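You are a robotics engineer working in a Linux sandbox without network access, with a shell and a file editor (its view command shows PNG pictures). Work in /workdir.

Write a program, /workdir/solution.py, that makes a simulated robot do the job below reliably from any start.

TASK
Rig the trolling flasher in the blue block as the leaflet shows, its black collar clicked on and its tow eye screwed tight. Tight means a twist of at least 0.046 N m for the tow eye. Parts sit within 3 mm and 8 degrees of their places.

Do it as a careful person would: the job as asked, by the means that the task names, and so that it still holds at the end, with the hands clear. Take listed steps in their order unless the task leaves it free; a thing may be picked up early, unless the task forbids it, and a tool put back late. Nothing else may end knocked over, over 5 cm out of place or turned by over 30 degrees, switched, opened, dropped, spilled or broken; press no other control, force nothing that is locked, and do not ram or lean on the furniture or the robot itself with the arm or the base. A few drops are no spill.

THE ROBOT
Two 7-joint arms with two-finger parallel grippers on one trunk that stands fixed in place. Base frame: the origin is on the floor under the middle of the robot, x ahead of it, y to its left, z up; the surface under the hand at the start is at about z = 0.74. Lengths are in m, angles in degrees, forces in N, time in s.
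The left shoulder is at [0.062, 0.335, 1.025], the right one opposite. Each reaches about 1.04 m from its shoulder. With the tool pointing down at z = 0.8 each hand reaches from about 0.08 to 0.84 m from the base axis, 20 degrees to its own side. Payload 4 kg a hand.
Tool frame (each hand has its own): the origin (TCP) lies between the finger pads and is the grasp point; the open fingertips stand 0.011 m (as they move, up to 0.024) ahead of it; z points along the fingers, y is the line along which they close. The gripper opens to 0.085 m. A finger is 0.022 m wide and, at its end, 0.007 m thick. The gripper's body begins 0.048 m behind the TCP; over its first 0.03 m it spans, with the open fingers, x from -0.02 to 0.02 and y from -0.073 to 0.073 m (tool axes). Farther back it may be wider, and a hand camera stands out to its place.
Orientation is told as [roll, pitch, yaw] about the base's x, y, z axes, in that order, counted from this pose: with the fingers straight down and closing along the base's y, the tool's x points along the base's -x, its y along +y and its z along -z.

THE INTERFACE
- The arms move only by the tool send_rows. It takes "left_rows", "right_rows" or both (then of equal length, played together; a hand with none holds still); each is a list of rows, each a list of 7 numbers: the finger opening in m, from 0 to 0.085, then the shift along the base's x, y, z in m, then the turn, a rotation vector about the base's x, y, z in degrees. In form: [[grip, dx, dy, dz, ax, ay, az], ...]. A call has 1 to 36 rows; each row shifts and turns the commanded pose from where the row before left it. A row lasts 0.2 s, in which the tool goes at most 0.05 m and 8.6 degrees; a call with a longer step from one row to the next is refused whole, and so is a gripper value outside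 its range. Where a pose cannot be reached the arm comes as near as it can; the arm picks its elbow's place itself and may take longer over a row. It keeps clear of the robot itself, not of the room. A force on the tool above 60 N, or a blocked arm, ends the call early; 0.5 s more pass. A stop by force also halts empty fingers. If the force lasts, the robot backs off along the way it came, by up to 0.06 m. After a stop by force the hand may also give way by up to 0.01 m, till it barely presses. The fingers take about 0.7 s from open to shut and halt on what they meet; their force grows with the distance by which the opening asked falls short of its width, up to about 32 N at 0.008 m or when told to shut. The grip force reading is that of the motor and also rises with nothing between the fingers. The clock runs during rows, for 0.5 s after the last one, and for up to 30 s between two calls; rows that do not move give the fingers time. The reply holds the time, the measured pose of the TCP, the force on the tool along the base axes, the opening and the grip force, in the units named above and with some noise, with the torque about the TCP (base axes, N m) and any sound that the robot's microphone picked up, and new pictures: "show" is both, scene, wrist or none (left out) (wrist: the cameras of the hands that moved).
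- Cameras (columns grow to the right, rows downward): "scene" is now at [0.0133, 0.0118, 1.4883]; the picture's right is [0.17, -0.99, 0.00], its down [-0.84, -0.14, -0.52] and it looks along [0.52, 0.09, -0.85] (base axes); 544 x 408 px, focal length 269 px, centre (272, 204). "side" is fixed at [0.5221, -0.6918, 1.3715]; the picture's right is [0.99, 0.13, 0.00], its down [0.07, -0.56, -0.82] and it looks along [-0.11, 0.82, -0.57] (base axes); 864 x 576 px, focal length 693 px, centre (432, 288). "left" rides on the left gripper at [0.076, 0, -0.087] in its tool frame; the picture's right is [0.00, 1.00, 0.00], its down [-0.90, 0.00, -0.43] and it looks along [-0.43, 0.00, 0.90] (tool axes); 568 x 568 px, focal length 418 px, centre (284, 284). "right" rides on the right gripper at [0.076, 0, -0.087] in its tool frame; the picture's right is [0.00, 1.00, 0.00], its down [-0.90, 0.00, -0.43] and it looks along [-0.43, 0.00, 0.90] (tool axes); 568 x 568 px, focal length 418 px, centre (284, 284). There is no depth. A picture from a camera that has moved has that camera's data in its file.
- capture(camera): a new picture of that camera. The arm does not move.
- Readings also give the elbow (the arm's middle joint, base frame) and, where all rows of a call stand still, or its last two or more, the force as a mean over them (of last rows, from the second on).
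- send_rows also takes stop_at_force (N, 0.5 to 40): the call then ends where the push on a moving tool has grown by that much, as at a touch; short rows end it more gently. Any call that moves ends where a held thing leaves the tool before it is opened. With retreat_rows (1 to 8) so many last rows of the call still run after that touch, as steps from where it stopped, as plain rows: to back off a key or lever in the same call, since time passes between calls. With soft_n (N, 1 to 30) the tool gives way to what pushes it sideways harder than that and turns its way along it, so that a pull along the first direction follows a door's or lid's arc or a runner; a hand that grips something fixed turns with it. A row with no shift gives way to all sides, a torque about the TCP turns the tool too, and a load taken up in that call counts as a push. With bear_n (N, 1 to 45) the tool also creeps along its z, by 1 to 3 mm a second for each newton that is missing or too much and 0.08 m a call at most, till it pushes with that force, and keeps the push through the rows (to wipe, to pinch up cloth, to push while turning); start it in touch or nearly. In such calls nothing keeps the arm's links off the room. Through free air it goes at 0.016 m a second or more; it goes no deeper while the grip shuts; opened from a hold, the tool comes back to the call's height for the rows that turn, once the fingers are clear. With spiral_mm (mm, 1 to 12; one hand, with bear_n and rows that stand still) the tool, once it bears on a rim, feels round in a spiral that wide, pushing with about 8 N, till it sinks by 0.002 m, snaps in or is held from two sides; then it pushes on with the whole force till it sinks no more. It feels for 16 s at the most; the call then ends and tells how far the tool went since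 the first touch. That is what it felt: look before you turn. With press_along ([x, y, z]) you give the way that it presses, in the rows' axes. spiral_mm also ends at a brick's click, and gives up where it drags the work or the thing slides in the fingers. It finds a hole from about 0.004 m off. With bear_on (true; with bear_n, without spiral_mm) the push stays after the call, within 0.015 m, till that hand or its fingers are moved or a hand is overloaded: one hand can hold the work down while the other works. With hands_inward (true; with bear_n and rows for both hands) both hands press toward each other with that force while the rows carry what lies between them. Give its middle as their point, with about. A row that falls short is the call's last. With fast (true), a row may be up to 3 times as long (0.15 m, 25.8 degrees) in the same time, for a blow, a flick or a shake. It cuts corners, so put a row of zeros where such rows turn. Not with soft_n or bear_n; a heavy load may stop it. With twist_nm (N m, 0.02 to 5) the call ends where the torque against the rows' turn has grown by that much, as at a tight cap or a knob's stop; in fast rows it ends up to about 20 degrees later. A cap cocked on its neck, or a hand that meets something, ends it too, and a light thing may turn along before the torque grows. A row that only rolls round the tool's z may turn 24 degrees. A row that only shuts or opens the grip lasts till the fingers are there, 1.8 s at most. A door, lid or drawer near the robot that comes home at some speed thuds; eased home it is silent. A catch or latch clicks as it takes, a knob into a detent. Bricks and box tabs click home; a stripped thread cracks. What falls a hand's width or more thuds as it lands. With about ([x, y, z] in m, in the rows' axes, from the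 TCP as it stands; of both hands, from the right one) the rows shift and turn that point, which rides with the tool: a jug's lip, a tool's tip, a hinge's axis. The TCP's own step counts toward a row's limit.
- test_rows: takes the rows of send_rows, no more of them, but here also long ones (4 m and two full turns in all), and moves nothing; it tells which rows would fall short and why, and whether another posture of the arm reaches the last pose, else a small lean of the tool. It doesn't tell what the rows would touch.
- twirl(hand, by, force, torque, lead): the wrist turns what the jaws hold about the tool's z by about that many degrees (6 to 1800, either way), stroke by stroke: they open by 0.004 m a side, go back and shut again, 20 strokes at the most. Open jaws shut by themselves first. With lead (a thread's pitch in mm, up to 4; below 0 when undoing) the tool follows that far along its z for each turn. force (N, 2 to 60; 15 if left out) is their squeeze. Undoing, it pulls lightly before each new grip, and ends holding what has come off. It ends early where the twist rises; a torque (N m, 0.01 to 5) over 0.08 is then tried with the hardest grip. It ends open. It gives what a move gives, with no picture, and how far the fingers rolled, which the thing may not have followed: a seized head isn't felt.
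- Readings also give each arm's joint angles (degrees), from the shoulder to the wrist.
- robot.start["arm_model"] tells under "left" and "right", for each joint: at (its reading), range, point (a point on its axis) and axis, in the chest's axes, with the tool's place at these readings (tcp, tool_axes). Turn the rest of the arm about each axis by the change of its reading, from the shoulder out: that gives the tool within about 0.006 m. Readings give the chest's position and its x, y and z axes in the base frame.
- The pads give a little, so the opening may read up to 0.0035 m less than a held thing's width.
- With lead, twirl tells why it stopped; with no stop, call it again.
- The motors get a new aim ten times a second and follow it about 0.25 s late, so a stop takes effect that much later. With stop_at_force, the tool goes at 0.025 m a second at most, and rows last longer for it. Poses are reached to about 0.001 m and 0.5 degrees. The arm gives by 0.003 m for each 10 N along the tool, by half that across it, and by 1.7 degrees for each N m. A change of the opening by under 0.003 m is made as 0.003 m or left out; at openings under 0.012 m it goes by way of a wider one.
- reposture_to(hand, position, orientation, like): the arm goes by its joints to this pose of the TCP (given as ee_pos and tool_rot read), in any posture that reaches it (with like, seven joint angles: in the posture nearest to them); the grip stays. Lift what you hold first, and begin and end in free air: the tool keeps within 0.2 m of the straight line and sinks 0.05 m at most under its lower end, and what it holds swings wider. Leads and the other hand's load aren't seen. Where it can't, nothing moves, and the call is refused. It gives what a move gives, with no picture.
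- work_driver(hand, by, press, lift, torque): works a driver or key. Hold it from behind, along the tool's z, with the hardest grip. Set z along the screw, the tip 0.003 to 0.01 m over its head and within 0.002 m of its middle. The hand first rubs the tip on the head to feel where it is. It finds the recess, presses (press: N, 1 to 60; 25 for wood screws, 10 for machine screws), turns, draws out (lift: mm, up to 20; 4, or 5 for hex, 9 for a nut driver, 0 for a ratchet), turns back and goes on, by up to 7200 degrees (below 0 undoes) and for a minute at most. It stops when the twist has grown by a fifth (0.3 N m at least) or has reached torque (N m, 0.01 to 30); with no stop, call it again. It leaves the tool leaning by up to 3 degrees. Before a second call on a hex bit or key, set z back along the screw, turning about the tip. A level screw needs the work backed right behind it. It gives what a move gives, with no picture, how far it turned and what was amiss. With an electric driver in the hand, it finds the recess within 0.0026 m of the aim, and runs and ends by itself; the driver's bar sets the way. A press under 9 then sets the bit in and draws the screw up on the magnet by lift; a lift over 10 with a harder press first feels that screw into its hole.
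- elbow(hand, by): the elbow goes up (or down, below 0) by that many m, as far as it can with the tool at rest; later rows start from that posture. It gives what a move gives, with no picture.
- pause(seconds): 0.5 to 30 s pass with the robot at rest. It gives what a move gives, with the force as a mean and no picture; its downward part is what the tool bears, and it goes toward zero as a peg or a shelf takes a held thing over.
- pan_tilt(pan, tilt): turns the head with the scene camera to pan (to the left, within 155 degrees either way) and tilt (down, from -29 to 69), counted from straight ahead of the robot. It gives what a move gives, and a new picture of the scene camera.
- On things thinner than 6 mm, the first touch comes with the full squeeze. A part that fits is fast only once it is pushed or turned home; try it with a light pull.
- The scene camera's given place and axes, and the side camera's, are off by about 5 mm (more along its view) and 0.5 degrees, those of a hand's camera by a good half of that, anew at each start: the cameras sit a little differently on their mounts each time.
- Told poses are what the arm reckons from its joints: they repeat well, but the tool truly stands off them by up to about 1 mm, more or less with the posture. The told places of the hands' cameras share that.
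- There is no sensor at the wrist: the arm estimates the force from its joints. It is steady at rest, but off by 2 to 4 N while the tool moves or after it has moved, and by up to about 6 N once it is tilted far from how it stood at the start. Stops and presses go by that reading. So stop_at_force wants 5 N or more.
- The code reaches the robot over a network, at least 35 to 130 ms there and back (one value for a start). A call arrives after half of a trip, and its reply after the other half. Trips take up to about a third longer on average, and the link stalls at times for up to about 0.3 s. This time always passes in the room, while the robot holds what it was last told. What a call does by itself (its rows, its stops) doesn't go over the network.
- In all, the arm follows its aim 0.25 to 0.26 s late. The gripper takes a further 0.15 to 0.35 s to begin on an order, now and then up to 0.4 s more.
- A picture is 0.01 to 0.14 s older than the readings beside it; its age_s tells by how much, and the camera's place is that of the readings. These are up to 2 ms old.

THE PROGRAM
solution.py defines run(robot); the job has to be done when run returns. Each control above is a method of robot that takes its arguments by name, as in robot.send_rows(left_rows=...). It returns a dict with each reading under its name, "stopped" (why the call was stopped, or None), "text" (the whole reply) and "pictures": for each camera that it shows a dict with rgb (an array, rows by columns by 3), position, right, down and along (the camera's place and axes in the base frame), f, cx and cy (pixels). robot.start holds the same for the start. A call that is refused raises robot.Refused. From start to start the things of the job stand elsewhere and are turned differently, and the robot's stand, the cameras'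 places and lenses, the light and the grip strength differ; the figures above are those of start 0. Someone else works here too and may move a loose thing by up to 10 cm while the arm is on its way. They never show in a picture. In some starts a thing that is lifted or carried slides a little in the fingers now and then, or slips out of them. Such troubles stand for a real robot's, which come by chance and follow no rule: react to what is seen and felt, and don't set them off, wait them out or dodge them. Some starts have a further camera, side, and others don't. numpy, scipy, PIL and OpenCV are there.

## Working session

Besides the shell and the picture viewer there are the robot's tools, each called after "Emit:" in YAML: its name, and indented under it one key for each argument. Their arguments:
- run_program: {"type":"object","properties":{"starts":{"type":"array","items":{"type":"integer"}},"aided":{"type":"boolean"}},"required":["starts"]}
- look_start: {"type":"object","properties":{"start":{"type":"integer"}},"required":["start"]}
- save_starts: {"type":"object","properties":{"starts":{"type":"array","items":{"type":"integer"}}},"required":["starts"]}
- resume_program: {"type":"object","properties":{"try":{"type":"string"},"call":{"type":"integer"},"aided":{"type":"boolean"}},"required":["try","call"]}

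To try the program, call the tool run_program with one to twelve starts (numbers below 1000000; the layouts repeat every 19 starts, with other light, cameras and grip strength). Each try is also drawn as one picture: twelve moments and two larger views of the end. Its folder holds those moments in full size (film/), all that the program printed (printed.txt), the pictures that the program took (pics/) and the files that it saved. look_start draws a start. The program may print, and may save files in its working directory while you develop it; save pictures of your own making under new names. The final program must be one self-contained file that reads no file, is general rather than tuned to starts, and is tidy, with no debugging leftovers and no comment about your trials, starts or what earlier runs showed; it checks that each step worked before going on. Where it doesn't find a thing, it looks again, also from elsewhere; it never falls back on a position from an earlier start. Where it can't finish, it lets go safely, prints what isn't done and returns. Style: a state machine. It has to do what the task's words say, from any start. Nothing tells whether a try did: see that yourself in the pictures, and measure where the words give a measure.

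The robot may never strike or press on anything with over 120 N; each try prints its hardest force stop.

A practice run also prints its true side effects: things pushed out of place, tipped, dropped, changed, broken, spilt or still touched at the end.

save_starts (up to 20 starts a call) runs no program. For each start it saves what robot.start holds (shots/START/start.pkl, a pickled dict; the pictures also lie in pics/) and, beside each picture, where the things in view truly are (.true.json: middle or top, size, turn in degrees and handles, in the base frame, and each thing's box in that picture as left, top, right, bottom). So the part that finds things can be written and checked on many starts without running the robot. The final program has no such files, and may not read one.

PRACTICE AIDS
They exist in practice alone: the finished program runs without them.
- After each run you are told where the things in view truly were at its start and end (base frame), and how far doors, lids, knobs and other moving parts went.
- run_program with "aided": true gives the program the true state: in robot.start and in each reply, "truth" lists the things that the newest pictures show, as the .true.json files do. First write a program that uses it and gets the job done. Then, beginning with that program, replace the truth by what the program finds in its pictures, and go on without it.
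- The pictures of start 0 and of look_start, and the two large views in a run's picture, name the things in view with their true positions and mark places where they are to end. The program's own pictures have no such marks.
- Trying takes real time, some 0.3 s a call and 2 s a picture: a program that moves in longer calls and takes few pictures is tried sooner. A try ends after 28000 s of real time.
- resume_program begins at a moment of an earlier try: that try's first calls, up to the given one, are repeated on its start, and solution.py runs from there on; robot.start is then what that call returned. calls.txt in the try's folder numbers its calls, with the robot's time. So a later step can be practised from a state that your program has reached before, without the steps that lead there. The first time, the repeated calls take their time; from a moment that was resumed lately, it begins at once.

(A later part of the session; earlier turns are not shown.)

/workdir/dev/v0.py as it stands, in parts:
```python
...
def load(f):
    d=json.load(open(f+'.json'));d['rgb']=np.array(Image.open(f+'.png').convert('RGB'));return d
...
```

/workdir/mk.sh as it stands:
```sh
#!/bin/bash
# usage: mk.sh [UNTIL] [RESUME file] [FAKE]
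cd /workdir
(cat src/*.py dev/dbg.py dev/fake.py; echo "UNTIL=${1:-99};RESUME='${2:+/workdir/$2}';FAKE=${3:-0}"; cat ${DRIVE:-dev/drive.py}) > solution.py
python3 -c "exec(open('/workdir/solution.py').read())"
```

```bash
cd /workdir; cat src/d_world.py src/e_motion.py
```

```text
# ---------------------------------------------------------------- the kit and the bench

TABLE_Z, BOARD_Z = 0.74, 0.758
WALLS = np.array([0.42, 0.555])  # how far behind and left of the board's middle the arms may go
THREAD_TILT = 52


class Kind:
    """A sort of part. It is gripped where it is width wide, at height hold; the pads reach dip below that."""

    def __init__(self, name, shape, colour, width, hold, dip, rise=None, spins=range(0, 360, 15), tilt=THREAD_TILT):
        self.name, self.shape, self.colour, self.spins, self.tilt = name, shape, colour, spins, tilt
        self.width, self.hold, self.dip = width * MM, hold * MM, dip * MM
        self.rise = shape.height if rise is None else rise * MM


KINDS = {kind.name: kind for kind in [
    Kind("block", BLOCK, "blue", 70, 11, 0),
    Kind("shaft", SHAFT, "grey", 4, 46, 11, spins=(0, 180), tilt=58),
    Kind("keel weight", KEEL, "grey", 18, 8, 7),
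    Kind("green bead", BEAD, "green", 13, 5, 4.3),
    Kind("red bead", BEAD, "red", 13, 5, 4.3),
    Kind("star bush", BUSH, "white", 26, 4.5, 3.7, rise=8.2),
    Kind("disc star", STAR, "grey", 61, 0.6, 6, spins=(0, 90, 180, 270)),
    Kind("collar", COLLAR, "black", 26, 4.2, 3.2, rise=8.2),
    Kind("leaf carrier", CARRIER, "orange", 15, 28, 6),
    Kind("core tube", TUBE, "white", 11, 12, 9),
    Kind("leaf", LEAF, "grey", 1.2, 70, 8, rise=0, spins=(0,), tilt=-12),
    Kind("leaf hood", HOOD, "orange", 15.6, 14.5, 4.6, rise=13),
    Kind("nose cone", CONE, "grey", 20, 3.6, 2.9),
    Kind("tow eye", EYE, "brass", 12.8, 7, 4, tilt=0)]}


class Thing:
    def __init__(self, kind, pose):
        self.kind, self.shape, self.pose = kind, kind.shape, pose
        self.rigged, self.slot = False, None

    @property
    def middle(self):
        return self.pose(self.shape.middle)

    @property
    def ready(self):
        """Whether it can be rigged from how it lies."""
        return self.shape is SHAFT or lean(self.pose.axis) < 42

    @property
    def cloud(self):
        return self.pose(self.shape.cloud)


def box_gaps(boxes, points):
    """Least distance from points to boxes; below zero inside."""
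    if not len(points):
        return 1.0
    q = np.maximum(boxes[:, None, 0] - points, points - boxes[:, None, 1])
    return (norm(np.maximum(q, 0)) + np.minimum(q.max(2), 0)).min()


def box_corners(boxes):
    choice = np.array([[i & 1, i & 2, i & 4] for i in range(8)]) > 0
    return np.where(choice, boxes[:, None, 1], boxes[:, None, 0]).reshape(-1, 3)


class Bench:
    """The board on the table, with the things on them and what holds these."""

    def __init__(self, board, half):
        self.board, self.half = board, np.array(half)
        self.things, self.fixtures = [], []
        self.rim = board(Sheet(np.array([[-1, -1], [1, -1], [1, 1], [-1, 1]]) * self.half / MM).edges(None)[0])

    def inset(self, points):
        """How far inside the board's edge points lie."""
        return (self.half - abs(self.board.local(points)[..., :2])).min(-1)

    def floor(self, points):
        return np.where(self.inset(points) > 0, BOARD_Z, TABLE_Z)

    def cloud(self, *but):
        return np.concatenate([thing.cloud for thing in self.things if thing not in but] + self.fixtures)

    def room(self, tool, boxes, cloud):
        """The gap between a hand and the nearest point of a cloud, up to 50 mm."""
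        corners = tool(box_corners(boxes))
        near = np.all((cloud > corners.min(0) - 0.05) & (cloud < corners.max(0) + 0.05), axis=1)
        return min(0.05, box_gaps(boxes, tool.local(cloud[near])))

    def headroom(self, tool, boxes):
        """The gap between a hand and the board or table."""
        corners = tool(box_corners(boxes))
        return min((corners[:, 2] - self.floor(corners)).min(), self.room(tool, boxes, self.rim))


def pinch_point(width, dip, tilt):
    """The point between the pads that the lowest corner of a tilted hand passes by dip."""
    sine, cosine = abs(np.sin(np.radians(tilt))), np.cos(np.radians(tilt))
    x = max(0.0, PAD_HALF - dip / (sine + cosine)) * np.clip(abs(tilt) / 25, 0, 1)
    back = (dip - (PAD_HALF - x) * sine) / cosine
    return np.array([-np.sign(tilt) * x, 0, fingertip(width) - back])


def pinching(point, R, pinch):
    """The tool pose with axes R that has its pinch point at point."""
    return Pose(point - R @ pinch, R)


def blend(a, b, share):
    return Pose(a.p + share * (b.p - a.p), turn(share * rotvec(b.R @ a.R.T)) @ a.R)


def bridge(arm, start, goal, height):
    """Poses that go up to a height, over and down; the wrist turns the way that keeps it off its stop."""
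    ends = [Pose(at_height(pose.p, max(height, pose.p[2])), pose.R) for pose in (start, goal)]
    angles, rests = [], []
    for pose in ends:
        az, tilt = hand_angles(pose.R)
        outward = azimuth(arm.chain.wrist(pose))
        angles.append(np.array([outward + wrap(az - outward), tilt]))
        rests.append(rotvec(hand(az, tilt).T @ pose.R))
    count = int(abs(angles[1] - angles[0]).max() / 24) + 1
    over = [Pose(ends[0].p + share * (ends[1].p - ends[0].p),
                 hand(*(angles[0] + share * (angles[1] - angles[0]))) @ turn(rests[0] + share * (rests[1] - rests[0])))
            for share in np.linspace(0, 1, count + 1)]
    return [start] + over + [goal]


def spread(poses, step=0.015):
    """Poses at small steps along a path."""
    dense = []
    for a, b in zip(poses, poses[1:]):
        count = int(max(norm(b.p - a.p), 0.15 * norm(rotvec(b.R @ a.R.T))) / step) + 1
        dense += [blend(a, b, k / count) for k in range(count)]
    return dense + [poses[-1]]


# ---------------------------------------------------------------- moving about

class Mover:
    """Takes the hands from place to place, clear of the things on the bench and of the walls round it."""

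    def __init__(self, robot):
        self.robot = robot
        self.arms = [Arm(robot, "right"), Arm(robot, "left")]
        self.bench = None

    def hull(self, arm):
        """Boxes round a hand and what it holds."""
        boxes = hand_boxes(arm.opening if arm.load else max(arm.grip, arm.opening))
        if arm.load and arm.load.shape is SHAFT:
            line = arm.held(UP * np.linspace(0, SHAFT.height, 24)[:, None])
            return np.concatenate([boxes, np.stack([line - 6 * MM, line + 6 * MM], 1)])
        if arm.load:
            corners = arm.held(arm.load.shape.corners)
            return np.concatenate([boxes, [[corners.min(0), corners.max(0)]]])
        return boxes

    def roomy(self, arm, track):
        """Whether elbow, wrist and hand keep off the bench, the walls and the robot's mast along a joint path."""
        if track is None:
            return False
        here = arm.chain.forward(arm.joints)
        wall = self.bench.board.p[:2] + WALLS
        leeway = np.maximum(wall, np.max([*here[1][3:, :2], here[0].p[:2]], axis=0) + 0.002)
        for q in track[::-2]:
            tool, points, _ = arm.chain.forward(q)
            elbow = points[3]
            if elbow[2] < arm.chain.shoulder[2] + 0.07 or norm(elbow[:2]) < 0.17 or q[1] < -12:
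                return False
            if np.any(np.array([*points[3:], tool.p])[:, :2] > leeway):
                return False
        return True

    def postures(self, arm, poses):
        """Postures at the first of some poses, from which the arm can go through the others."""
        path = spread(poses)
        return (q for q in arm.chain.postures(poses[0]) if self.roomy(arm, arm.chain.follow(q, path)))

    def reaches(self, arm, *poses):
        return next(self.postures(arm, poses), None) is not None

    def clear(self, arm, poses, margin):
        boxes, cloud = self.hull(arm), self.bench.cloud(arm.load)
        return all(min(self.bench.room(pose, boxes, cloud), self.bench.headroom(pose, boxes)) > margin for pose in poses)

    def falls_short(self, arm, poses):
        rows = arm.rows(poses, step=1.0, turn_step=90.0)
        return any("fall short" in key for key in self.robot.test_rows(**{arm.name + "_rows": rows[:36]}))

    def route(self, arm, goal, then):
        """The lowest path of rows to a goal that touches nothing, or None."""
        start, tried = arm.aim, 0
        lowest = max(start.p[2], goal.p[2])
        margin = min(0.02, 0.003 + norm(goal.p - start.p) / 5)
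        for height in np.arange(lowest, max(lowest, 1.15) + 0.01, 0.04):
            path = bridge(arm, start, goal, height)
            if tried < 3 and self.clear(arm, spread(path[1:-1]), margin):
                tried += 1
                track = arm.chain.follow(arm.joints, spread([*path, *then]))
                if self.roomy(arm, track) and not self.falls_short(arm, [*path[1:], *then]):
                    return path[1:]
        return None

    def travel(self, arm, goal, then=()):
        """Brings a hand to a goal, in a posture from which it can go on through the poses of then."""
        self.make_way(arm)
        for attempt in range(4):
            path = self.route(arm, goal, then)
            if path and arm.move(*path):
                return
            if attempt == 3 or not self.swing_over(arm, goal, then, attempt):
                break
        raise Trouble("the %s arm finds no way" % arm.name)

    def overhead(self, arm, pose, extra=0.0):
        """A pose lifted over everything, and drawn toward the shoulder till it is within reach."""
        drop = pose.p[2] - pose(box_corners(self.hull(arm)))[:, 2].min()
        top = max([BOARD_Z + 0.1] + [thing.cloud[:, 2].max() for thing in self.bench.things if thing is not arm.load])
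        pose = Pose(at_height(pose.p, max(top + drop + 0.055 + extra, pose.p[2])), pose.R)
        while norm(arm.chain.wrist(pose)) > 0.71:
            pose = pose.shifted(-0.01 * unit(arm.chain.wrist(pose) * [1, 1, 0]))
        return pose

    def swing_over(self, arm, goal, then, attempt):
        """Rises, and goes by the joints into a posture over the goal from which the rest can be done."""
        risen = self.overhead(arm, arm.aim)
        if norm(risen.p - arm.aim.p) > 0.005:
            arm.move(*(self.route(arm, risen, ()) or [Pose(at_height(arm.aim.p, risen.p[2]), risen.R)]))
        high = self.overhead(arm, goal, 0.02 * attempt)
        options = list(self.postures(arm, [high, Pose(at_height(goal.p, max(goal.p[2], high.p[2] - 0.06)), goal.R), goal, *then]))
        options.sort(key=lambda q: abs(q - arm.joints).max() + 2 * abs(q[2]))
        home = self.parking(arm)
        for via in [None, *list(arm.chain.postures(home))[:1]]:
            for q in options:
                stops = [(high, q)] if via is None else [(home, via), (high, q)]
                track = np.concatenate([np.linspace(a, b, 16) for a, (_, b) in zip([arm.joints, via], stops)])
                if self.roomy(arm, list(track)) and self.clear(arm, [arm.chain.forward(each)[0] for each in track], 0.015):
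                    if all(arm.reposture(*stop) for stop in stops):
                        return True
        return False

    def parking(self, arm):
        side = np.sign(arm.chain.shoulder[1])
        y = min(0.43 * side, self.bench.board.p[1] + WALLS[1] - 0.07)
        return Pose([0.50, y, 1.07], hand(10 * side, 12))

    def make_way(self, arm):
        """Parks the other hand."""
        for other in self.arms:
            if other is not arm and not other.parked:
                other.parked = arm.parked = True
                self.travel(other, self.parking(other))
                other.parked = True
        arm.parked = False
```

```bash
cd /workdir; cat src/g_job.py
```

```text
# ---------------------------------------------------------------- the job

ORDER = ["shaft", "keel weight", "green bead", "star bush", "disc star", "collar", "red bead", "leaf carrier", "core tube",
         "leaf", "leaf", "leaf", "leaf", "leaf hood", "red bead", "nose cone", "green bead", "tow eye"]
TILT_RANGE = (-38, 58)
TAB_DEPTH = 18.5 * MM
LEAF_SEAT = np.array([22, 0, 3]) * MM


def beyond_tilt(axes):
    """By how many degrees a hand with these axes would be tilted too far to work near the board."""
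    tilt = hand_angles(axes)[1]
    return max(0.0, TILT_RANGE[0] - tilt, tilt - TILT_RANGE[1])


class Grasp:
    """A way to take a thing: the arm, the hand's axes in the thing's frame, and the point between the pads."""

    def __init__(self, arm, axes, pinch):
        self.arm, self.axes, self.pinch = arm, axes, pinch

    def on(self, thing, pose=None):
        pose = pose or thing.pose
        return pinching(pose(UP * thing.kind.hold), pose.R @ self.axes, self.pinch)


class Rigger(Mover):
    """The job as a state machine: each state does one thing, checks it, and returns the next state."""

    def __init__(self, robot):
        super().__init__(robot)
        self.rig = []
        self.part = self.grasp = self.arm = None
        self.block = self.shaft = None

    # ------------------------------------------------------------ choosing and taking

    def next_part(self):
        if len(self.rig) == len(ORDER):
            return None
        kind = KINDS[ORDER[len(self.rig)]]
        loose = [thing for thing in self.bench.things if thing.kind is kind and not thing.rigged]
        self.part = min(loose, key=lambda thing: lean(thing.pose.axis))
        return self.approach

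    def ease(self, arm, pose):
        """How awkward a pose is for an arm."""
        wrist = arm.chain.wrist(pose)
        askew = abs(wrap(hand_angles(pose.R)[0] - azimuth(wrist)))
        across = -np.sign(arm.chain.shoulder[1]) * (pose.p[1] - self.bench.board.p[1])
        return (max(0, askew - 40) / 25 + max(0, norm(wrist) - 0.62) / 0.02 + max(0, 0.36 - norm(wrist)) / 0.02
                + max(0, across - 0.1) / 0.05)

    def rigging_grasps(self):
        """Ways to hold the part from which it can go straight to its place."""
        part, kind = self.part, self.part.kind
        for angle in kind.spins:
            axes = hand(angle, kind.tilt)
            tilt = hand_angles(part.pose.R @ axes)[1] if kind.shape is SHAFT else kind.tilt
            yield 0, axes, pinch_point(kind.width, kind.dip, tilt)

    def righting_grasps(self):
        """Ways to hold a part that lies; those cost least that let the hand turn it furthest."""
        part, kind = self.part, self.part.kind
        hold = part.pose(UP * kind.hold)
        dip = min(hold[2] - self.bench.floor(hold) - 0.7 * MM, 9 * MM)
        toward = azimuth(-part.pose.axis)
        for az in toward + (np.array([0, 180]) if lean(part.pose.axis) < 150 else np.arange(0, 360, 30)):
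            for tilt in (56, 48, 36, 18, 0, -18, -30, -38):
                axes = part.pose.R.T @ hand(az, tilt)
                yield min(max(0, beyond_tilt(axes) - 8) / 4, 12), axes, pinch_point(kind.width, dip, tilt)

    def choose_grasp(self):
        part, kind = self.part, self.part.kind
        cloud, boxes = self.bench.cloud(part), hand_boxes(kind.width + 0.012)
        options = []
        for cost, axes, pinch in self.rigging_grasps() if part.ready else self.righting_grasps():
            pose = Grasp(None, axes, pinch).on(part)
            gap = min(self.bench.room(pose.shifted(UP * z), boxes, cloud) for z in (0, 0.015, 0.03, 0.05, 0.08))
            if gap > 1.5 * MM and self.bench.headroom(pose, boxes) > -0.5 * MM:
                cost += max(0, 0.014 - gap) / 0.002
                options += [(cost + self.ease(arm, pose) + (arm is not self.arm), Grasp(arm, axes, pinch)) for arm in self.arms]
        for _, grasp in sorted(options, key=lambda option: option[0])[:24]:
            pose = grasp.on(part)
            if self.reaches(grasp.arm, pose.shifted(UP * 0.08), pose) and self.can_rig(grasp.arm):
                return grasp
        raise Trouble("no way to take the %s" % kind.name)

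    def can_rig(self, arm):
        """The tow eye needs an arm that reaches the shaft's tip from straight above."""
        if self.part.shape is not EYE or not self.part.ready:
            return True
        return norm(arm.chain.wrist(Pose(self.shaft.pose(UP * (SHAFT.height + 0.05)), hand(0, 0)))) < 0.705

    def approach(self):
        """Goes over the part and measures it closely."""
        part, kind = self.part, self.part.kind
        self.grasp = self.choose_grasp()
        self.arm = arm = self.grasp.arm
        pose = self.grasp.on(part)
        arm.grip = OPEN
        above = max(0.02, part.cloud[:, 2].max() - part.pose(UP * kind.hold)[2] + 0.012)
        for rise in above + np.arange(0, 0.12, 0.015):
            looks = [pose.shifted(UP * (rise + z) + side * pose.R[:, 1]) for z, side in ((0.03, 0.028), (0.01, -0.02))]
            if self.clear(arm, [*looks, pose.shifted(UP * (rise + 0.01))], 0.005):
                break
        self.travel(arm, looks[0], [looks[1], pose])
        views = [arm.look(), arm.look(looks[1])]
        prior = part.pose
        found = best_move(part.shape, prior, views, shifts(*LEVEL * 0.006))
        tilt = [1, 3, 1] if kind.shape is SHAFT else [1, 1, 4]
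        part.pose, share = fit(part.shape, found, views, [0.003, 0.003, 0.001], tilt, pivot=UP * kind.hold)
        note("located", part, prior, share, views)
        return self.take

    def take(self):
        arm, part, kind = self.arm, self.part, self.part.kind
        pose = self.grasp.on(part)
        arm.grip = min(OPEN, kind.width + 0.012)
        arm.move(Pose(at_height(pose.p, arm.aim.p[2]), pose.R), rest=2)
        arm.move(pose.shifted(UP * 0.012), step=0.012)
        arm.settle(pose, self.grasp.pinch, rise=6 * MM)
        arm.set_grip(0.0, rest=3)
        log(arm, "shut", pose)
        if not -0.004 < arm.opening - kind.width < 0.003:
            raise Trouble("the %s is not between the fingers" % kind.name)
        arm.load, arm.held = part, arm.pose.inverse() @ part.pose
        view = arm.look(arm.aim.shifted(UP * 0.01), arm.aim.shifted(UP * 0.045), step=0.012)
        self.check_hold([view])
        if not part.ready:
            return self.set_down
        return {"shaft": self.stand_shaft, "leaf": self.slot_leaf, "tow eye": self.screw_eye}.get(kind.name, self.thread)

    def check_hold(self, views):
        """Measures how the part sits between the fingers."""
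        arm, part = self.arm, self.part
        hold = UP * part.kind.hold
        views = [view.in_hand() for view in views]
        prior = arm.held.shifted([0, -arm.held(hold)[1], 0])
        if part.shape is SHAFT:
            arm.held = prior
            return
        arm.held, share = fit(part.shape, prior, views, [0.001, 0.0003, 0.001], [1, 3, 1], reaches=(5, 3, 2, 2), pivot=hold)
        note("held", Thing(part.kind, arm.held), prior, share, views)

    def let_go(self, pose):
        """Opens the fingers on the part where it now stands."""
        arm, part = self.arm, self.part
        arm.set_grip(min(OPEN, part.kind.width + 0.011), rest=3)
        arm.load, part.pose = None, pose

    def free_spots(self):
        """Bare places on the board, with the distance to the nearest thing."""
        grid = np.mgrid[-1:1.01:0.1, -1:1.01:0.05].reshape(2, -1).T * (self.bench.half - 0.035)
        spots, cloud = self.bench.board(np.c_[grid, np.zeros(len(grid))]), self.bench.cloud(self.part)
        gaps = np.array([norm(cloud[:, :2] - spot[:2]).min() for spot in spots]) - self.part.shape.radius
        return [(spot, gap) for spot, gap in zip(spots, gaps) if gap > 0.02]

    def set_down(self):
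        """Puts a part on a bare spot: upright if the hand can turn it so, else on its side with its top toward the arm."""
        arm, part = self.arm, self.part
        boxes, cloud = hand_boxes(part.kind.width + 0.011), self.bench.cloud(part)
        natural = hand_angles(arm.held.R.T)[1]
        upright = beyond_tilt(arm.held.R.T) < 22
        tilts = natural - np.sign(natural) * np.arange(0, 23, 3) if upright else wrap(natural + np.array([90, -90]))
        landings = []
        for tilt in tilts if upright else tilts[[abs(tilts - 10).argmin()]]:
            R = hand(0, np.clip(tilt, *TILT_RANGE))
            rest = part.shape.resting(R @ arm.held.R, np.zeros(3), 0.0)
            pose = rest @ arm.held.inverse()
            gap = max(0.0, -pose(box_corners(boxes))[:, 2].min())
            landings.append((gap / MM + lean(rest.axis) / 15, pose.shifted(UP * (gap + 0.3 * MM))))
        landing = min(landings, key=lambda option: option[0])[1]
        options = []
        for spot, gap in self.free_spots():
            outward = azimuth(spot - arm.chain.shoulder)
            turns = [0, 45, -45] if upright else [-azimuth(-(landing @ arm.held).axis) + each for each in (0, 30, -30)]
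            for az in outward + np.array(turns):
                pose = Pose(at_height(spot, BOARD_Z), spin(az)) @ landing
                cost = self.ease(arm, pose) + max(0, 0.06 - gap) / 0.01 + abs(spot[1] - self.bench.board.p[1]) / 0.1
                options.append((cost + max(0, 0.06 - self.bench.inset(spot)) / 0.02, pose))
        for _, pose in sorted(options, key=lambda option: option[0])[:80]:
            if min(self.bench.room(pose.shifted(UP * z), boxes, cloud) for z in (0, 0.03, 0.06)) > 0.012:
                if self.reaches(arm, pose.shifted(UP * 0.08), pose):
                    break
        else:
            raise Trouble("no room to set the %s down" % part.kind.name)
        self.travel(arm, pose.shifted(UP * 0.03), [pose])
        arm.move(pose.shifted(UP * 0.008), step=0.01)
        arm.slide(-UP * 0.012, step=0.001, stop_at_force=6)
        log(arm, "set down", pose)
        landed = arm.pose @ arm.held
        axes = swing(landed.axis, UP) @ landed.R if upright else landed.R
        self.let_go(part.shape.resting(axes, landed(part.shape.middle), BOARD_Z))
        arm.slide(UP * (part.shape.height + 0.02), step=0.012)
        return self.approach

    # ------------------------------------------------------------ the shaft

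    def stand_shaft(self):
        arm, block = self.arm, self.block
        mouth = block.pose @ Pose(UP * BLOCK.height)
        options = [mouth @ Pose(R=spin(angle)) @ arm.held.inverse() for angle in (0, 180)]
        goal = min(options, key=lambda pose: self.ease(arm, pose))
        self.travel(arm, goal.shifted(UP * 0.025), [goal.shifted(-UP * TAB_DEPTH)])
        view = arm.look(goal.shifted(UP * 0.012), step=0.01)
        prior = block.pose
        block.pose, share = fit(BLOCK, best_move(BLOCK, prior, [view], shifts(*LEVEL * 0.004)), [view], [0.003, 0.003, 0.0005], [0.1, 0.1, 2])
        note("block", block, prior, share, [view])
        goal = block.pose @ prior.inverse() @ goal
        arm.settle(goal.shifted(UP * 0.004), arm.held.p)
        log(arm, "settled", goal)
        arm.slide(-UP * (TAB_DEPTH + 0.008), step=0.0015, stop_at_force=8)
        log(arm, "in", goal)
        seat = block.pose @ Pose(UP * (BLOCK.height - TAB_DEPTH))
        self.let_go(seat)
        self.shaft = self.part
        return self.draw_back

    def measure_shaft(self, views):
        """Measures the shaft's lean from the sides of its bare upper stretch."""
        height, last = self.stack_height(), self.rig[-1]
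        pieces = [Rod(max(height / MM + 1, 150), SHAFT.height / MM - 0.5)]
        if SHAFT.height - height < 0.04:
            pieces += last.shape.raised(height - last.kind.rise)
        bare = Shape(*pieces)
        upright = Pose(self.shaft.pose.p, self.block.pose.R)
        pivot = UP * TAB_DEPTH / 2
        found = best_move(bare, upright, views, np.c_[np.zeros((2, 3)), LEVEL * np.radians(2.6)], pivot)
        pose, share = fit(bare, found, views, 0.0001, [1.5, 1.5, 0.01], reaches=(2, 2), pivot=pivot)
        note("shaft", Thing(Kind("rod", bare, "", 0, 223, 0), pose), upright, share, views)
        self.shaft.pose = Pose(upright.p, pose.R)

    def stack_height(self):
        """Where on the shaft the next part comes to rest."""
        return 25 * MM + sum(thing.kind.rise for thing in self.rig[1:])

    # ------------------------------------------------------------ parts that go on the shaft

    def on_shaft(self, height, az):
        """The tool pose that has the held part's foot at a height on the shaft, with the camera side toward az."""
        held, shaft = self.arm.held, self.shaft.pose
        R = hand(az, self.part.kind.tilt)
        R = swing(R @ held.axis, shaft.axis) @ R if self.part.shape is not EYE else swing(UP, shaft.axis) @ R
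        return pinching(shaft(UP * height), R, held.p)

    def choose_side(self):
        arm, seat = self.arm, self.stack_height()
        cloud, boxes = self.bench.cloud(self.part, *self.rig), hand_boxes(self.part.kind.width + 0.012)
        sides = np.arange(-180, 180, 10.0)
        if self.part.shape in (STAR, CARRIER):
            twist = (self.on_shaft(seat, 0) @ arm.held).yaw
            sides = self.block.pose.yaw - twist + np.arange(0, 360, 90)
        options = []
        for az in sides:
            low, high = self.on_shaft(seat, az), self.on_shaft(SHAFT.height + 0.03, az)
            back = -0.06 * heading(az)
            gap = min(self.bench.room(pose, boxes, cloud) for pose in (low, low.shifted(back + UP * 0.02)))
            if gap > 3 * MM:
                cost = self.ease(arm, low) + self.ease(arm, high.shifted(back)) + max(0, 0.02 - gap) / 0.003
                options.append((cost, az, (low, high, high.shifted(back))))
        for _, az, poses in sorted(options, key=lambda option: option[0]):
            if self.reaches(arm, *poses):
                return az
        raise Trouble("no way to the shaft")

    def thread(self):
        arm, part, kind = self.arm, self.part, self.part.kind
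        az, top, seat = self.choose_side(), SHAFT.height, self.stack_height()
        back = max(0.045, norm(part.shape.corners[:, :2]).max() + 0.02)
        looks = [self.on_shaft(top + 0.012, az).shifted(-back * heading(az) + way * heading(az + 90)) for way in (0.045, -0.045)]
        self.travel(arm, looks[0], [looks[1], self.on_shaft(top, az), self.on_shaft(seat, az)])
        views = [arm.look(), arm.look(looks[1])]
        self.measure_shaft(views)
        self.check_hold(views)
        arm.move(self.on_shaft(top + 0.014, az), step=0.02)
        arm.settle(self.on_shaft(top + 0.004, az), arm.held.p)
        log(arm, "settled", self.on_shaft(top + 0.004, az))
        down = -self.shaft.pose.axis
        entry = min(0.014, top - seat - 0.001)
        arm.slide(down * (0.004 + entry), step=0.0015, stop_at_force=8)
        log(arm, "entered", self.on_shaft(top - entry, az))
        note("entered", Thing(kind, arm.pose @ arm.held), None, 0, [arm.look()])
        if top - entry - seat > 0.016:
            arm.slide(down * (top - entry - seat - 0.015), step=0.005, stop_at_force=10)
        log(arm, "near seat", self.on_shaft(seat, az))
        height = self.shaft.pose.local(arm.pose(arm.held.p))[2]
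        arm.slide(down * (height - seat + 0.006), step=0.0012, stop_at_force=7)
        log(arm, "seat", self.on_shaft(seat, az))
        if part.shape is COLLAR:
            arm.slide(down * 0.015, step=0.0012, stop_at_force=35)
            log(arm, "pressed", self.on_shaft(seat, az))
        self.let_go(Pose(self.shaft.pose(UP * seat), (arm.pose @ arm.held).R))
        return self.draw_back

    def draw_back(self):
        arm, part = self.arm, self.part
        away = -heading(hand_angles(arm.aim.R)[0])
        lifted = arm.aim.shifted(UP * 0.015)
        arm.move(lifted, step=0.008)
        view = arm.look(lifted.shifted(0.06 * away + UP * 0.01), step=0.02)
        prior = part.pose
        found, share = fit(part.shape, prior, [view], [0.0005, 0.0005, 0.002], [1, 1, 4])
        note("rigged", Thing(part.kind, found), prior, share, [view])
        part.rigged = True
        self.rig.append(part)
        return self.next_part

    # ------------------------------------------------------------ the leaves

    def rigged(self, shape):
        return [thing for thing in self.rig if thing.shape is shape]

    def leaf_seat(self, slot):
        return self.rigged(CARRIER)[0].pose @ Pose(R=spin(90 * slot)) @ Pose(LEAF_SEAT)

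    def measure_rotor(self, views):
        carrier = self.rigged(CARRIER)[0]
        prior = carrier.pose
        carrier.pose, share = fit(CARRIER, prior, views, [0.002, 0.002, 0.0005], [1, 1, 5], pivot=UP * 0.021)
        note("rotor", carrier, prior, share, views)
        for leaf in self.rigged(LEAF):
            leaf.pose = self.leaf_seat(leaf.slot)

    def slot_leaf(self):
        arm, part = self.arm, self.part
        empty = sorted(set(range(4)) - {leaf.slot for leaf in self.rigged(LEAF)})
        goals = {slot: self.leaf_seat(slot) @ arm.held.inverse() for slot in empty}
        for slot in sorted(empty, key=lambda slot: self.ease(arm, goals[slot])):
            if self.reaches(arm, goals[slot].shifted(UP * 0.05), goals[slot]):
                break
        else:
            raise Trouble("no slot within reach")
        goal = goals[slot]
        outward = self.leaf_seat(slot).R[:, 0]
        self.travel(arm, goal.shifted(UP * 0.035 + outward * 0.03), [goal.shifted(UP * 0.03), goal])
        views = [arm.look(), arm.look(goal.shifted(UP * 0.028))]
        self.measure_rotor(views)
        goal = self.leaf_seat(slot) @ arm.held.inverse()
        up = self.leaf_seat(slot).axis
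        arm.settle(goal.shifted(up * 0.022), arm.held.p, rise=6 * MM)
        log(arm, "settled", goal)
        note("over", Thing(part.kind, arm.pose @ arm.held), None, 0, [arm.look()])
        arm.slide(-up * 0.026, step=0.0012, stop_at_force=6)
        log(arm, "in", goal)
        part.slot = slot
        self.let_go(self.leaf_seat(slot))
        arm.slide(UP * 0.025, step=0.008)
        view = arm.look(arm.aim.shifted(outward * 0.03 + np.cross(UP, outward) * 0.03), step=0.015)
        found, share = fit(LEAF, part.pose, [view], 0.001, 3)
        note("rigged", Thing(part.kind, found), part.pose, share, [view])
        part.rigged = True
        self.rig.append(part)
        return self.next_part

    # ------------------------------------------------------------ the tow eye

    def screw_eye(self):
        arm, part = self.arm, self.part
        top = SHAFT.height
        az = azimuth(self.shaft.pose.p - arm.chain.shoulder)
        over = self.on_shaft(top + 0.015, az)
        looks = [over.shifted(-0.01 * heading(az) + way * heading(az + 90)) for way in (0.04, -0.04)]
        self.travel(arm, looks[0], [looks[1], self.on_shaft(top - 0.012, az)])
        views = [arm.look(), arm.look(looks[1])]
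        self.measure_shaft(views)
        self.check_hold(views)
        arm.move(self.on_shaft(top + 0.014, az), step=0.02)
        arm.settle(self.on_shaft(top + 0.004, az), arm.held.p)
        log(arm, "settled", self.on_shaft(top, az))
        arm.slide(-self.shaft.pose.axis * 0.014, step=0.001, stop_at_force=6)
        log(arm, "on tip", self.on_shaft(top, az))
        note("ontip", Thing(part.kind, arm.pose @ arm.held), None, 0, [arm.look()])
        return self.tighten

    def tighten(self):
        return None
```

```bash
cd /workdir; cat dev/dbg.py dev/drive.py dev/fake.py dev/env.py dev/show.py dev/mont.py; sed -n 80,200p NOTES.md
```

```text
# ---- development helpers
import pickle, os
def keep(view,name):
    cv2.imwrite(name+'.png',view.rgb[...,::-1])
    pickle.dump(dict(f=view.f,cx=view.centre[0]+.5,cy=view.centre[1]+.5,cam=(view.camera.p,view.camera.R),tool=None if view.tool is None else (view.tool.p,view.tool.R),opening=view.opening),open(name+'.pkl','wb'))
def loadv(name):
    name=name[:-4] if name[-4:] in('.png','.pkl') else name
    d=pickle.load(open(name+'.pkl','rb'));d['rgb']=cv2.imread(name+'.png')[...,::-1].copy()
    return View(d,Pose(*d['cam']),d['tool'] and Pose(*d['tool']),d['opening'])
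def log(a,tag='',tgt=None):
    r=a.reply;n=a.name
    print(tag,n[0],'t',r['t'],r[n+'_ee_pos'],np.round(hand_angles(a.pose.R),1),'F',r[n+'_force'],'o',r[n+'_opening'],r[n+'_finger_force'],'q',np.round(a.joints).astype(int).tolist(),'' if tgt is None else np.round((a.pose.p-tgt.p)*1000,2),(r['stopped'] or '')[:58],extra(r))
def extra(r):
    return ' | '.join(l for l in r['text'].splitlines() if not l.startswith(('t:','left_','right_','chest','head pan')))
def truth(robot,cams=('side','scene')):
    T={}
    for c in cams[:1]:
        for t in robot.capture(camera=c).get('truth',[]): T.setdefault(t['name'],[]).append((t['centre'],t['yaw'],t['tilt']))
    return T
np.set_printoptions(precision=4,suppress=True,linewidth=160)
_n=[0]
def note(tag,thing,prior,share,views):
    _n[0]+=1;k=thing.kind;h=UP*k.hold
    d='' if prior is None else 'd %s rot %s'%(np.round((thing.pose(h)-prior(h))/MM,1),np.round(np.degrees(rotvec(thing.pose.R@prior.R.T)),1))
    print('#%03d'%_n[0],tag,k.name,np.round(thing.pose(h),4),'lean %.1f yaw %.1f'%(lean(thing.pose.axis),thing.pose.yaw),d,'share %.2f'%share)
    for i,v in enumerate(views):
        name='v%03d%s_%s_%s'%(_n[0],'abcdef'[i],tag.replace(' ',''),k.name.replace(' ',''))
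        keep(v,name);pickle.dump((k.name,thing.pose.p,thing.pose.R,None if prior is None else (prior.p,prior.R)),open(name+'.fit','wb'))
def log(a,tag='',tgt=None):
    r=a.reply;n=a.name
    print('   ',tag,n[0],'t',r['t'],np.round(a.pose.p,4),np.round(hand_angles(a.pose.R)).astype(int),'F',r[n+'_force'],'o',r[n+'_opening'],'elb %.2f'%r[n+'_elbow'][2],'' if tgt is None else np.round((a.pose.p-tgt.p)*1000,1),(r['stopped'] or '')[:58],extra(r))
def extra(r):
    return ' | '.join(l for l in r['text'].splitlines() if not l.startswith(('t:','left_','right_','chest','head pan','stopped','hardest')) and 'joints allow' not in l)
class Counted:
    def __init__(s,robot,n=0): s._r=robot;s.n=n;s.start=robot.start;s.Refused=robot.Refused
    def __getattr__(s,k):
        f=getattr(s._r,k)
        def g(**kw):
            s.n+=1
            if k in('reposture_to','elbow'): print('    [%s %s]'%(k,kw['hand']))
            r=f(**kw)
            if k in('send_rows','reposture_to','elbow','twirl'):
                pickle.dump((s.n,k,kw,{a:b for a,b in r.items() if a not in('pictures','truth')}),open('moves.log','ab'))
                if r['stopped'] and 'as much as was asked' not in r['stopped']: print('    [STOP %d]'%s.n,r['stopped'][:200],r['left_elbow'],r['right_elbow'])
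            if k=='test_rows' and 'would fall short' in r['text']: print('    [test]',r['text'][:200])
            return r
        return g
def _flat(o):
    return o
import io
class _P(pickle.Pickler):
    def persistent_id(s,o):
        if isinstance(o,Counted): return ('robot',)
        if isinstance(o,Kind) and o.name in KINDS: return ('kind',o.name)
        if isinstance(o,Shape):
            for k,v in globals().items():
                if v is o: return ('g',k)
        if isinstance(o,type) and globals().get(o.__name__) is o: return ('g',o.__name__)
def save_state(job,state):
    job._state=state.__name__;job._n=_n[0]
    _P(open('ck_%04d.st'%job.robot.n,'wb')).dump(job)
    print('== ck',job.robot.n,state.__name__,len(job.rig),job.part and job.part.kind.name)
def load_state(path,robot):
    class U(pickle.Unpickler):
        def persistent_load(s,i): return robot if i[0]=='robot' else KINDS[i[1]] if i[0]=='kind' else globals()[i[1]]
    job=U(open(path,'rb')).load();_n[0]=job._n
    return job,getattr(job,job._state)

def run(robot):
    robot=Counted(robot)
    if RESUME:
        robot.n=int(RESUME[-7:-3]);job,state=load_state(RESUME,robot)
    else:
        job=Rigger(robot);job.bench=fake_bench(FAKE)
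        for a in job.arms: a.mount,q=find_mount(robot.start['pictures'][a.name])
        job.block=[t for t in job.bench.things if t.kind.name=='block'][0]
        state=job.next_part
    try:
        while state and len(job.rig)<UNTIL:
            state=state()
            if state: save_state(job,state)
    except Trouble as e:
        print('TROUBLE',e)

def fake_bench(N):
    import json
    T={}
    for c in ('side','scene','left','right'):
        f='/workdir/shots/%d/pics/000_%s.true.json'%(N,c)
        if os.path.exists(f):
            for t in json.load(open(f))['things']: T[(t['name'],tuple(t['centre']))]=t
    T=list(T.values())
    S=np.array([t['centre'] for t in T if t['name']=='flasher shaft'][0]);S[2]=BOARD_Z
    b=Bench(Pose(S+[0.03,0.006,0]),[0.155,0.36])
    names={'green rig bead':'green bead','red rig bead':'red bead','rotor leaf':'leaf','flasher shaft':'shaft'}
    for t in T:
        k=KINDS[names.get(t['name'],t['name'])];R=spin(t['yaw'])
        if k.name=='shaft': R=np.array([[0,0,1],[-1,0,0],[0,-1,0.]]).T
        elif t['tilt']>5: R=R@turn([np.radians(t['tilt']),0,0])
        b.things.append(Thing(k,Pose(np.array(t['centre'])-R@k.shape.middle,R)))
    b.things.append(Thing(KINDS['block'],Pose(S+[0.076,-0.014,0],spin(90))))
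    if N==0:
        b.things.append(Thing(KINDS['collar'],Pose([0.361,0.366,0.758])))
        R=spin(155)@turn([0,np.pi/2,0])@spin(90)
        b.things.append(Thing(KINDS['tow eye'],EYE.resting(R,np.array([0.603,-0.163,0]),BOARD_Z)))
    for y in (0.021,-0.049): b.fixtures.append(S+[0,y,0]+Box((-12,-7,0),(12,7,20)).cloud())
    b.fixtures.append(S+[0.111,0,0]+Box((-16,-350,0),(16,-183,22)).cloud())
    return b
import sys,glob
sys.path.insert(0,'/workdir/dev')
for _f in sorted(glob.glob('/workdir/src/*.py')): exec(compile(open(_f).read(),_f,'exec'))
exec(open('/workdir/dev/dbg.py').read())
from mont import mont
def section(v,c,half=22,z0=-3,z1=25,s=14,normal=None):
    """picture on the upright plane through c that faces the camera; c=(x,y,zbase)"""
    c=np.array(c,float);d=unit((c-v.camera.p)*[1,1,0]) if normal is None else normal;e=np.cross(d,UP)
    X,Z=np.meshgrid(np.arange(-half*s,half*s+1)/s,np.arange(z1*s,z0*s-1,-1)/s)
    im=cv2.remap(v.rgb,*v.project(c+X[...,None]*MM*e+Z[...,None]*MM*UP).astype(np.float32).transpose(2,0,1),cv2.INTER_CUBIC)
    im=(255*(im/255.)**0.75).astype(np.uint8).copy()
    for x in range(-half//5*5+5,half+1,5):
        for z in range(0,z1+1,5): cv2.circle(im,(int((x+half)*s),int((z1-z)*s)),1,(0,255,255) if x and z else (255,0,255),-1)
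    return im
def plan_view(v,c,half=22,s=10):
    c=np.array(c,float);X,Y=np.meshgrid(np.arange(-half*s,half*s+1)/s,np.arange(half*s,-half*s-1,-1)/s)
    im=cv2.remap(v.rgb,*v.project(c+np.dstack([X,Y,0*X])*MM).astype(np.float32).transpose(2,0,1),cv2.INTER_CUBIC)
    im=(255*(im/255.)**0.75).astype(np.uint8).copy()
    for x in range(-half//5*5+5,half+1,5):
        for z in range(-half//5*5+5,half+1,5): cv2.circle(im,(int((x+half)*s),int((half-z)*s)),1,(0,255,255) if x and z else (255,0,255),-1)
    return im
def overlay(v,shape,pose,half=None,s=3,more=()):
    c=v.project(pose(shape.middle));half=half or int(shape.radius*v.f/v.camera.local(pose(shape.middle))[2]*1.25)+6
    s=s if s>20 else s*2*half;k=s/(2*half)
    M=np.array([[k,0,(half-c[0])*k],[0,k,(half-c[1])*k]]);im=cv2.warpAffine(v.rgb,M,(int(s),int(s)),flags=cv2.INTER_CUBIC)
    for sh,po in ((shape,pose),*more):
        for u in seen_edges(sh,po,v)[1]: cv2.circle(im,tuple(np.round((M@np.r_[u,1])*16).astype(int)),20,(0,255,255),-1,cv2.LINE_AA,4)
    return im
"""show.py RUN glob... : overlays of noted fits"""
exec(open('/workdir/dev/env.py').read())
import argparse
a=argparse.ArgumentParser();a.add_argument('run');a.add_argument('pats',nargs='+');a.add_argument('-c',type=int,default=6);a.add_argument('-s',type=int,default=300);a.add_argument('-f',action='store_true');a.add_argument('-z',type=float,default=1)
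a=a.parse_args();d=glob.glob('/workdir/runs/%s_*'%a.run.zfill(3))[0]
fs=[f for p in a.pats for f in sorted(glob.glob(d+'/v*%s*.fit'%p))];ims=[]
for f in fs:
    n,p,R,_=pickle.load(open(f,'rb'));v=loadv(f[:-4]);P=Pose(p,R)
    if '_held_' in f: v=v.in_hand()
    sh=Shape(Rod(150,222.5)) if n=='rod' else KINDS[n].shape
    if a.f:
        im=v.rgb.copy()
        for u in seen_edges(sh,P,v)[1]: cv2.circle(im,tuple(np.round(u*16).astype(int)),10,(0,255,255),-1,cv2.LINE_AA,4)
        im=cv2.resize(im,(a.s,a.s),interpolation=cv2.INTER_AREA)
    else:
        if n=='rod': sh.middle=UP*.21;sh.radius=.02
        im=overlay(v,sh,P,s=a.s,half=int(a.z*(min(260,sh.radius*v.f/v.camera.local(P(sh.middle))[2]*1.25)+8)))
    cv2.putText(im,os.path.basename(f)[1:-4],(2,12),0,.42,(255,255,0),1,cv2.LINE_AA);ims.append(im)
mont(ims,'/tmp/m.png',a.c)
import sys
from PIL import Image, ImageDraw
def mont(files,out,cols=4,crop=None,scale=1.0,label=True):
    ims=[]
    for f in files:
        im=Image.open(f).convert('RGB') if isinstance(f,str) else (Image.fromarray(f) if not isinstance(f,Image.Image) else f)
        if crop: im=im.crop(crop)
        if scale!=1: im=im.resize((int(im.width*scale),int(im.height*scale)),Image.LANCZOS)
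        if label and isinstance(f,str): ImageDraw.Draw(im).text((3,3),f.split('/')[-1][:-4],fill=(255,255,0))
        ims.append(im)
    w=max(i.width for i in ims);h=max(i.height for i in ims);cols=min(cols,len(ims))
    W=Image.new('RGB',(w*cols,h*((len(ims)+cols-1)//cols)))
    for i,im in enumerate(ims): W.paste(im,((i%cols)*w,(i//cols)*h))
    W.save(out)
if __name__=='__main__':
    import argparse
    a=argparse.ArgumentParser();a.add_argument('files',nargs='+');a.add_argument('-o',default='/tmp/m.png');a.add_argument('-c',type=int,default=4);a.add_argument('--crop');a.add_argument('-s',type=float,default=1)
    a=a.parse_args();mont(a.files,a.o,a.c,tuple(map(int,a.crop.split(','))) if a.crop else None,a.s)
```

View /workdir/start0/pics/000_side.png

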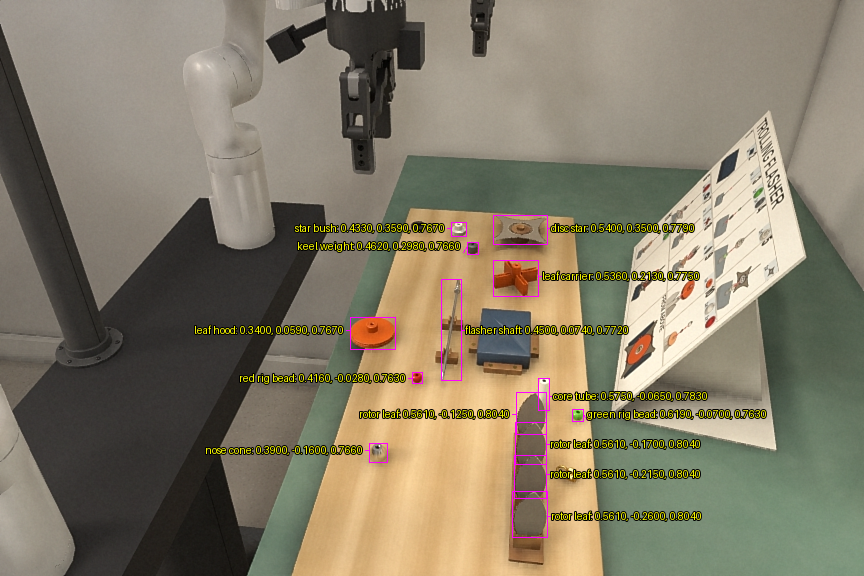

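View /workdir/start0/pics/000_scene.png

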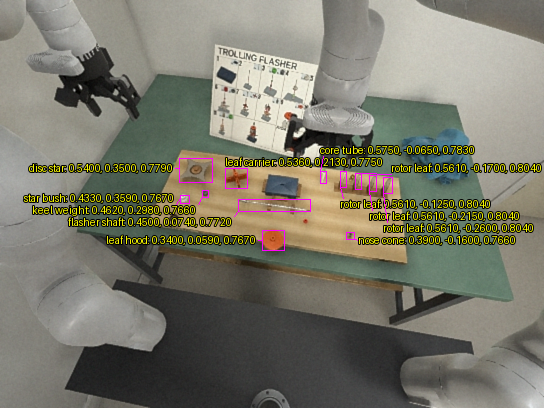

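```bash
cd /workdir; ./mk.sh 18; python3 - <<'E'
import json
for N in range(19):
    T={}
    for c in ('side','scene','left','right'):
        try:
            for t in json.load(open('/workdir/shots/%d/pics/000_%s.true.json'%(N,c)))['things']: T[(t['name'],tuple(t['centre']))]=t
        except FileNotFoundError: pass
    S=[t['centre'] for t in T.values() if t['name']=='flasher shaft'][0]
    print(N,S[:2],[ (t['name'][:7],round(t['centre'][0]-S[0],3),round(t['centre'][1]-S[1],3),t['centre'][2],round(t['tilt'])) for t in T.values() if t['name'] in ('green rig bead','red rig bead','keel weight','star bush','leaf hood','leaf carrier')])
E
```

```text
0 [0.45, 0.074] [('keel we', 0.012, 0.224, 0.766, 0), ('green r', 0.125, 0.372, 0.746, 90), ('star bu', -0.017, 0.285, 0.767, 0), ('red rig', -0.053, 0.372, 0.746, 90), ('leaf ca', 0.086, 0.139, 0.775, 0), ('leaf ho', -0.11, -0.015, 0.767, 0), ('red rig', -0.034, -0.102, 0.763, 0), ('green r', 0.169, -0.144, 0.763, 0)]
1 [0.45, 0.024] [('keel we', 0.014, 0.246, 0.766, 0), ('green r', 0.101, 0.376, 0.745, 0), ('star bu', -0.059, 0.214, 0.767, 0), ('red rig', -0.092, -0.001, 0.763, 0), ('leaf ca', 0.113, 0.096, 0.775, 0), ('leaf ho', -0.027, -0.354, 0.767, 0), ('red rig', 0.198, -0.262, 0.745, 0), ('green r', -0.044, -0.046, 0.763, 0)]
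2 [0.45, -0.026] [('keel we', -0.001, 0.14, 0.766, 0), ('green r', 0.081, 0.076, 0.763, 0), ('star bu', -0.113, -0.026, 0.767, 0), ('red rig', -0.128, 0.137, 0.745, 0), ('leaf ca', -0.055, 0.346, 0.775, 0), ('leaf ho', -0.074, -0.302, 0.767, 0), ('red rig', -0.032, -0.004, 0.763, 0), ('green r', -0.044, -0.109, 0.763, 0)]
3 [0.45, -0.076] [('keel we', -0.082, 0.331, 0.766, 0), ('green r', 0.01, 0.194, 0.763, 0), ('star bu', -0.068, 0.134, 0.767, 0), ('red rig', -0.099, 0.296, 0.763, 0), ('leaf ca', -0.135, -0.009, 0.769, 21), ('leaf ho', -0.096, -0.365, 0.767, 0), ('red rig', 0.009, -0.151, 0.763, 0), ('green r', 0.196, -0.127, 0.745, 0)]
4 [0.35, -0.076] [('keel we', -0.086, 0.336, 0.766, 0), ('green r', -0.046, 0.234, 0.763, 0), ('star bu', -0.106, 0.087, 0.767, 0), ('red rig', -0.122, -0.073, 0.745, 0), ('leaf ca', 0.121, 0.095, 0.775, 0), ('leaf ho', -0.001, -0.316, 0.767, 0), ('red rig', -0.085, -0.03, 0.763, 0), ('green r', 0.158, -0.082, 0.763, 0)]
5 [0.4, 0.074] [('keel we', -0.043, 0.092, 0.766, 0), ('green r', -0.11, 0.263, 0.763, 0), ('star bu', -0.004, 0.341, 0.767, 0), ('red rig', -0.111, -0.102, 0.763, 0), ('leaf ca', 0.153, 0.114, 0.775, 0), ('leaf ho', -0.089, -0.3, 0.767, 0), ('red rig', 0.072, -0.249, 0.763, 0), ('green r', 0.142, -0.097, 0.763, 0)]
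6 [0.4, -0.026] [('keel we', 0.047, 0.116, 0.766, 0), ('green r', -0.095, 0.166, 0.763, 0), ('star bu', -0.048, 0.183, 0.767, 0), ('red rig', -0.111, 0.03, 0.763, 0), ('leaf ca', 0.146, 0.15, 0.775, 0), ('leaf ho', -0.125, -0.251, 0.763, 29), ('red rig', 0.037, -0.11, 0.763, 0), ('green r', 0.095, 0.058, 0.763, 0)]
7 [0.35, 0.024] [('keel we', -0.039, 0.319, 0.766, 0), ('green r', -0.112, -0.113, 0.763, 0), ('star bu', -0.14, 0.164, 0.75, 121), ('red rig', -0.007, 0.326, 0.763, 0), ('leaf ca', 0.143, 0.138, 0.775, 0), ('leaf ho', -0.075, -0.295, 0.767, 0), ('red rig', 0.139, -0.072, 0.763, 0), ('green r', 0.049, -0.102, 0.763, 0)]
8 [0.35, -0.076] [('keel we', 0.006, 0.304, 0.766, 0), ('green r', 0.145, 0.077, 0.763, 0), ('star bu', -0.067, 0.13, 0.767, 0), ('red rig', -0.093, -0.064, 0.763, 0), ('leaf ca', 0.105, 0.141, 0.775, 0), ('leaf ho', -0.063, -0.358, 0.767, 0), ('red rig', 0.06, -0.28, 0.763, 0), ('green r', 0.181, -0.148, 0.763, 0)]
9 [0.5, -0.026] [('keel we', -0.1, -0.155, 0.766, 0), ('green r', -0.057, 0.147, 0.763, 0), ('star bu', -0.068, 0.351, 0.767, 0), ('red rig', -0.005, 0.182, 0.763, 0), ('leaf ca', 0.083, 0.156, 0.775, 0), ('leaf ho', 0.022, -0.306, 0.767, 0), ('red rig', 0.197, -0.19, 0.745, 0), ('green r', 0.147, -0.292, 0.763, 0)]
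10 [0.45, 0.074] [('keel we', -0.07, 0.307, 0.766, 0), ('green r', 0.064, 0.096, 0.763, 0), ('star bu', 0.102, 0.345, 0.767, 0), ('red rig', -0.03, 0.141, 0.763, 0), ('leaf ca', 0.148, 0.102, 0.775, 0), ('leaf ho', 0.031, -0.336, 0.767, 0), ('red rig', 0.025, -0.216, 0.763, 0), ('green r', -0.079, 0.035, 0.763, 0)]
11 [0.45, -0.076] [('keel we', 0.022, 0.215, 0.766, 0), ('green r', -0.015, 0.308, 0.763, 0), ('star bu', 0.022, 0.148, 0.767, 0), ('red rig', -0.109, 0.088, 0.763, 0), ('leaf ca', -0.133, -0.002, 0.768, 27), ('leaf ho', 0.019, -0.296, 0.767, 0), ('red rig', 0.089, -0.135, 0.763, 0), ('green r', 0.005, -0.215, 0.763, 0)]
12 [0.4, 0.074] [('keel we', 0.166, 0.339, 0.766, 0), ('green r', 0.008, 0.227, 0.763, 0), ('star bu', -0.094, 0.26, 0.767, 0), ('red rig', 0.111, 0.361, 0.763, 0), ('leaf ca', -0.069, 0.353, 0.775, 0), ('leaf ho', 0.024, -0.35, 0.767, 0), ('red rig', 0.158, -0.017, 0.763, 0), ('green r', 0.007, -0.209, 0.763, 0)]
13 [0.35, -0.026] [('keel we', -0.109, -0.034, 0.766, 0), ('green r', 0.004, 0.234, 0.763, 0), ('star bu', -0.033, 0.331, 0.767, 0), ('red rig', -0.071, 0.283, 0.763, 0), ('leaf ca', 0.074, 0.133, 0.775, 0), ('leaf ho', 0.028, -0.354, 0.767, 0), ('red rig', 0.172, -0.094, 0.763, 0), ('green r', 0.153, -0.05, 0.763, 0)]
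14 [0.35, -0.076] [('keel we', -0.097, -0.155, 0.766, 0), ('green r', 0.033, 0.069, 0.763, 0), ('star bu', -0.033, 0.409, 0.75, 121), ('red rig', 0.021, 0.294, 0.763, 0), ('leaf ca', 0.138, 0.147, 0.775, 0), ('leaf ho', -0.099, -0.316, 0.767, 0), ('red rig', 0.149, 0.052, 0.763, 0), ('green r', -0.062, 0.045, 0.763, 0)]
15 [0.5, -0.076] [('keel we', -0.084, 0.363, 0.766, 0), ('green r', -0.11, 0.232, 0.763, 0), ('star bu', -0.01, 0.258, 0.767, 0), ('red rig', -0.001, 0.149, 0.763, 0), ('leaf ca', 0.091, 0.099, 0.775, 0), ('leaf ho', -0.095, -0.075, 0.767, 0), ('red rig', 0.013, -0.235, 0.763, 0), ('green r', 0.163, -0.097, 0.763, 0)]
16 [0.35, -0.026] [('keel we', -0.101, -0.029, 0.766, 0), ('green r', -0.122, 0.331, 0.745, 0), ('star bu', -0.031, 0.229, 0.767, 0), ('red rig', -0.014, 0.346, 0.763, 0), ('leaf ca', 0.105, 0.141, 0.775, 0), ('leaf ho', -0.121, -0.155, 0.765, 35), ('red rig', -0.054, -0.014, 0.763, 0), ('green r', 0.067, -0.241, 0.763, 0)]
17 [0.4, 0.024] [('keel we', -0.109, 0.081, 0.766, 0), ('green r', -0.09, 0.136, 0.763, 0), ('star bu', -0.11, -0.008, 0.767, 0), ('red rig', -0.001, 0.322, 0.763, 0), ('leaf ca', -0.111, 0.206, 0.775, 0), ('leaf ho', -0.064, -0.35, 0.767, 0), ('red rig', 0.157, -0.245, 0.763, 0), ('green r', 0.162, -0.019, 0.763, 0)]
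18 [0.4, 0.074] [('keel we', -0.083, 0.357, 0.766, 0), ('green r', -0.106, 0.245, 0.763, 0), ('star bu', -0.052, 0.145, 0.767, 0), ('red rig', -0.012, 0.279, 0.763, 0), ('leaf ca', 0.142, 0.153, 0.775, 0), ('leaf ho', -0.088, -0.345, 0.767, 0), ('red rig', 0.012, -0.137, 0.763, 0), ('green r', 0.071, -0.166, 0.763, 0)]
```

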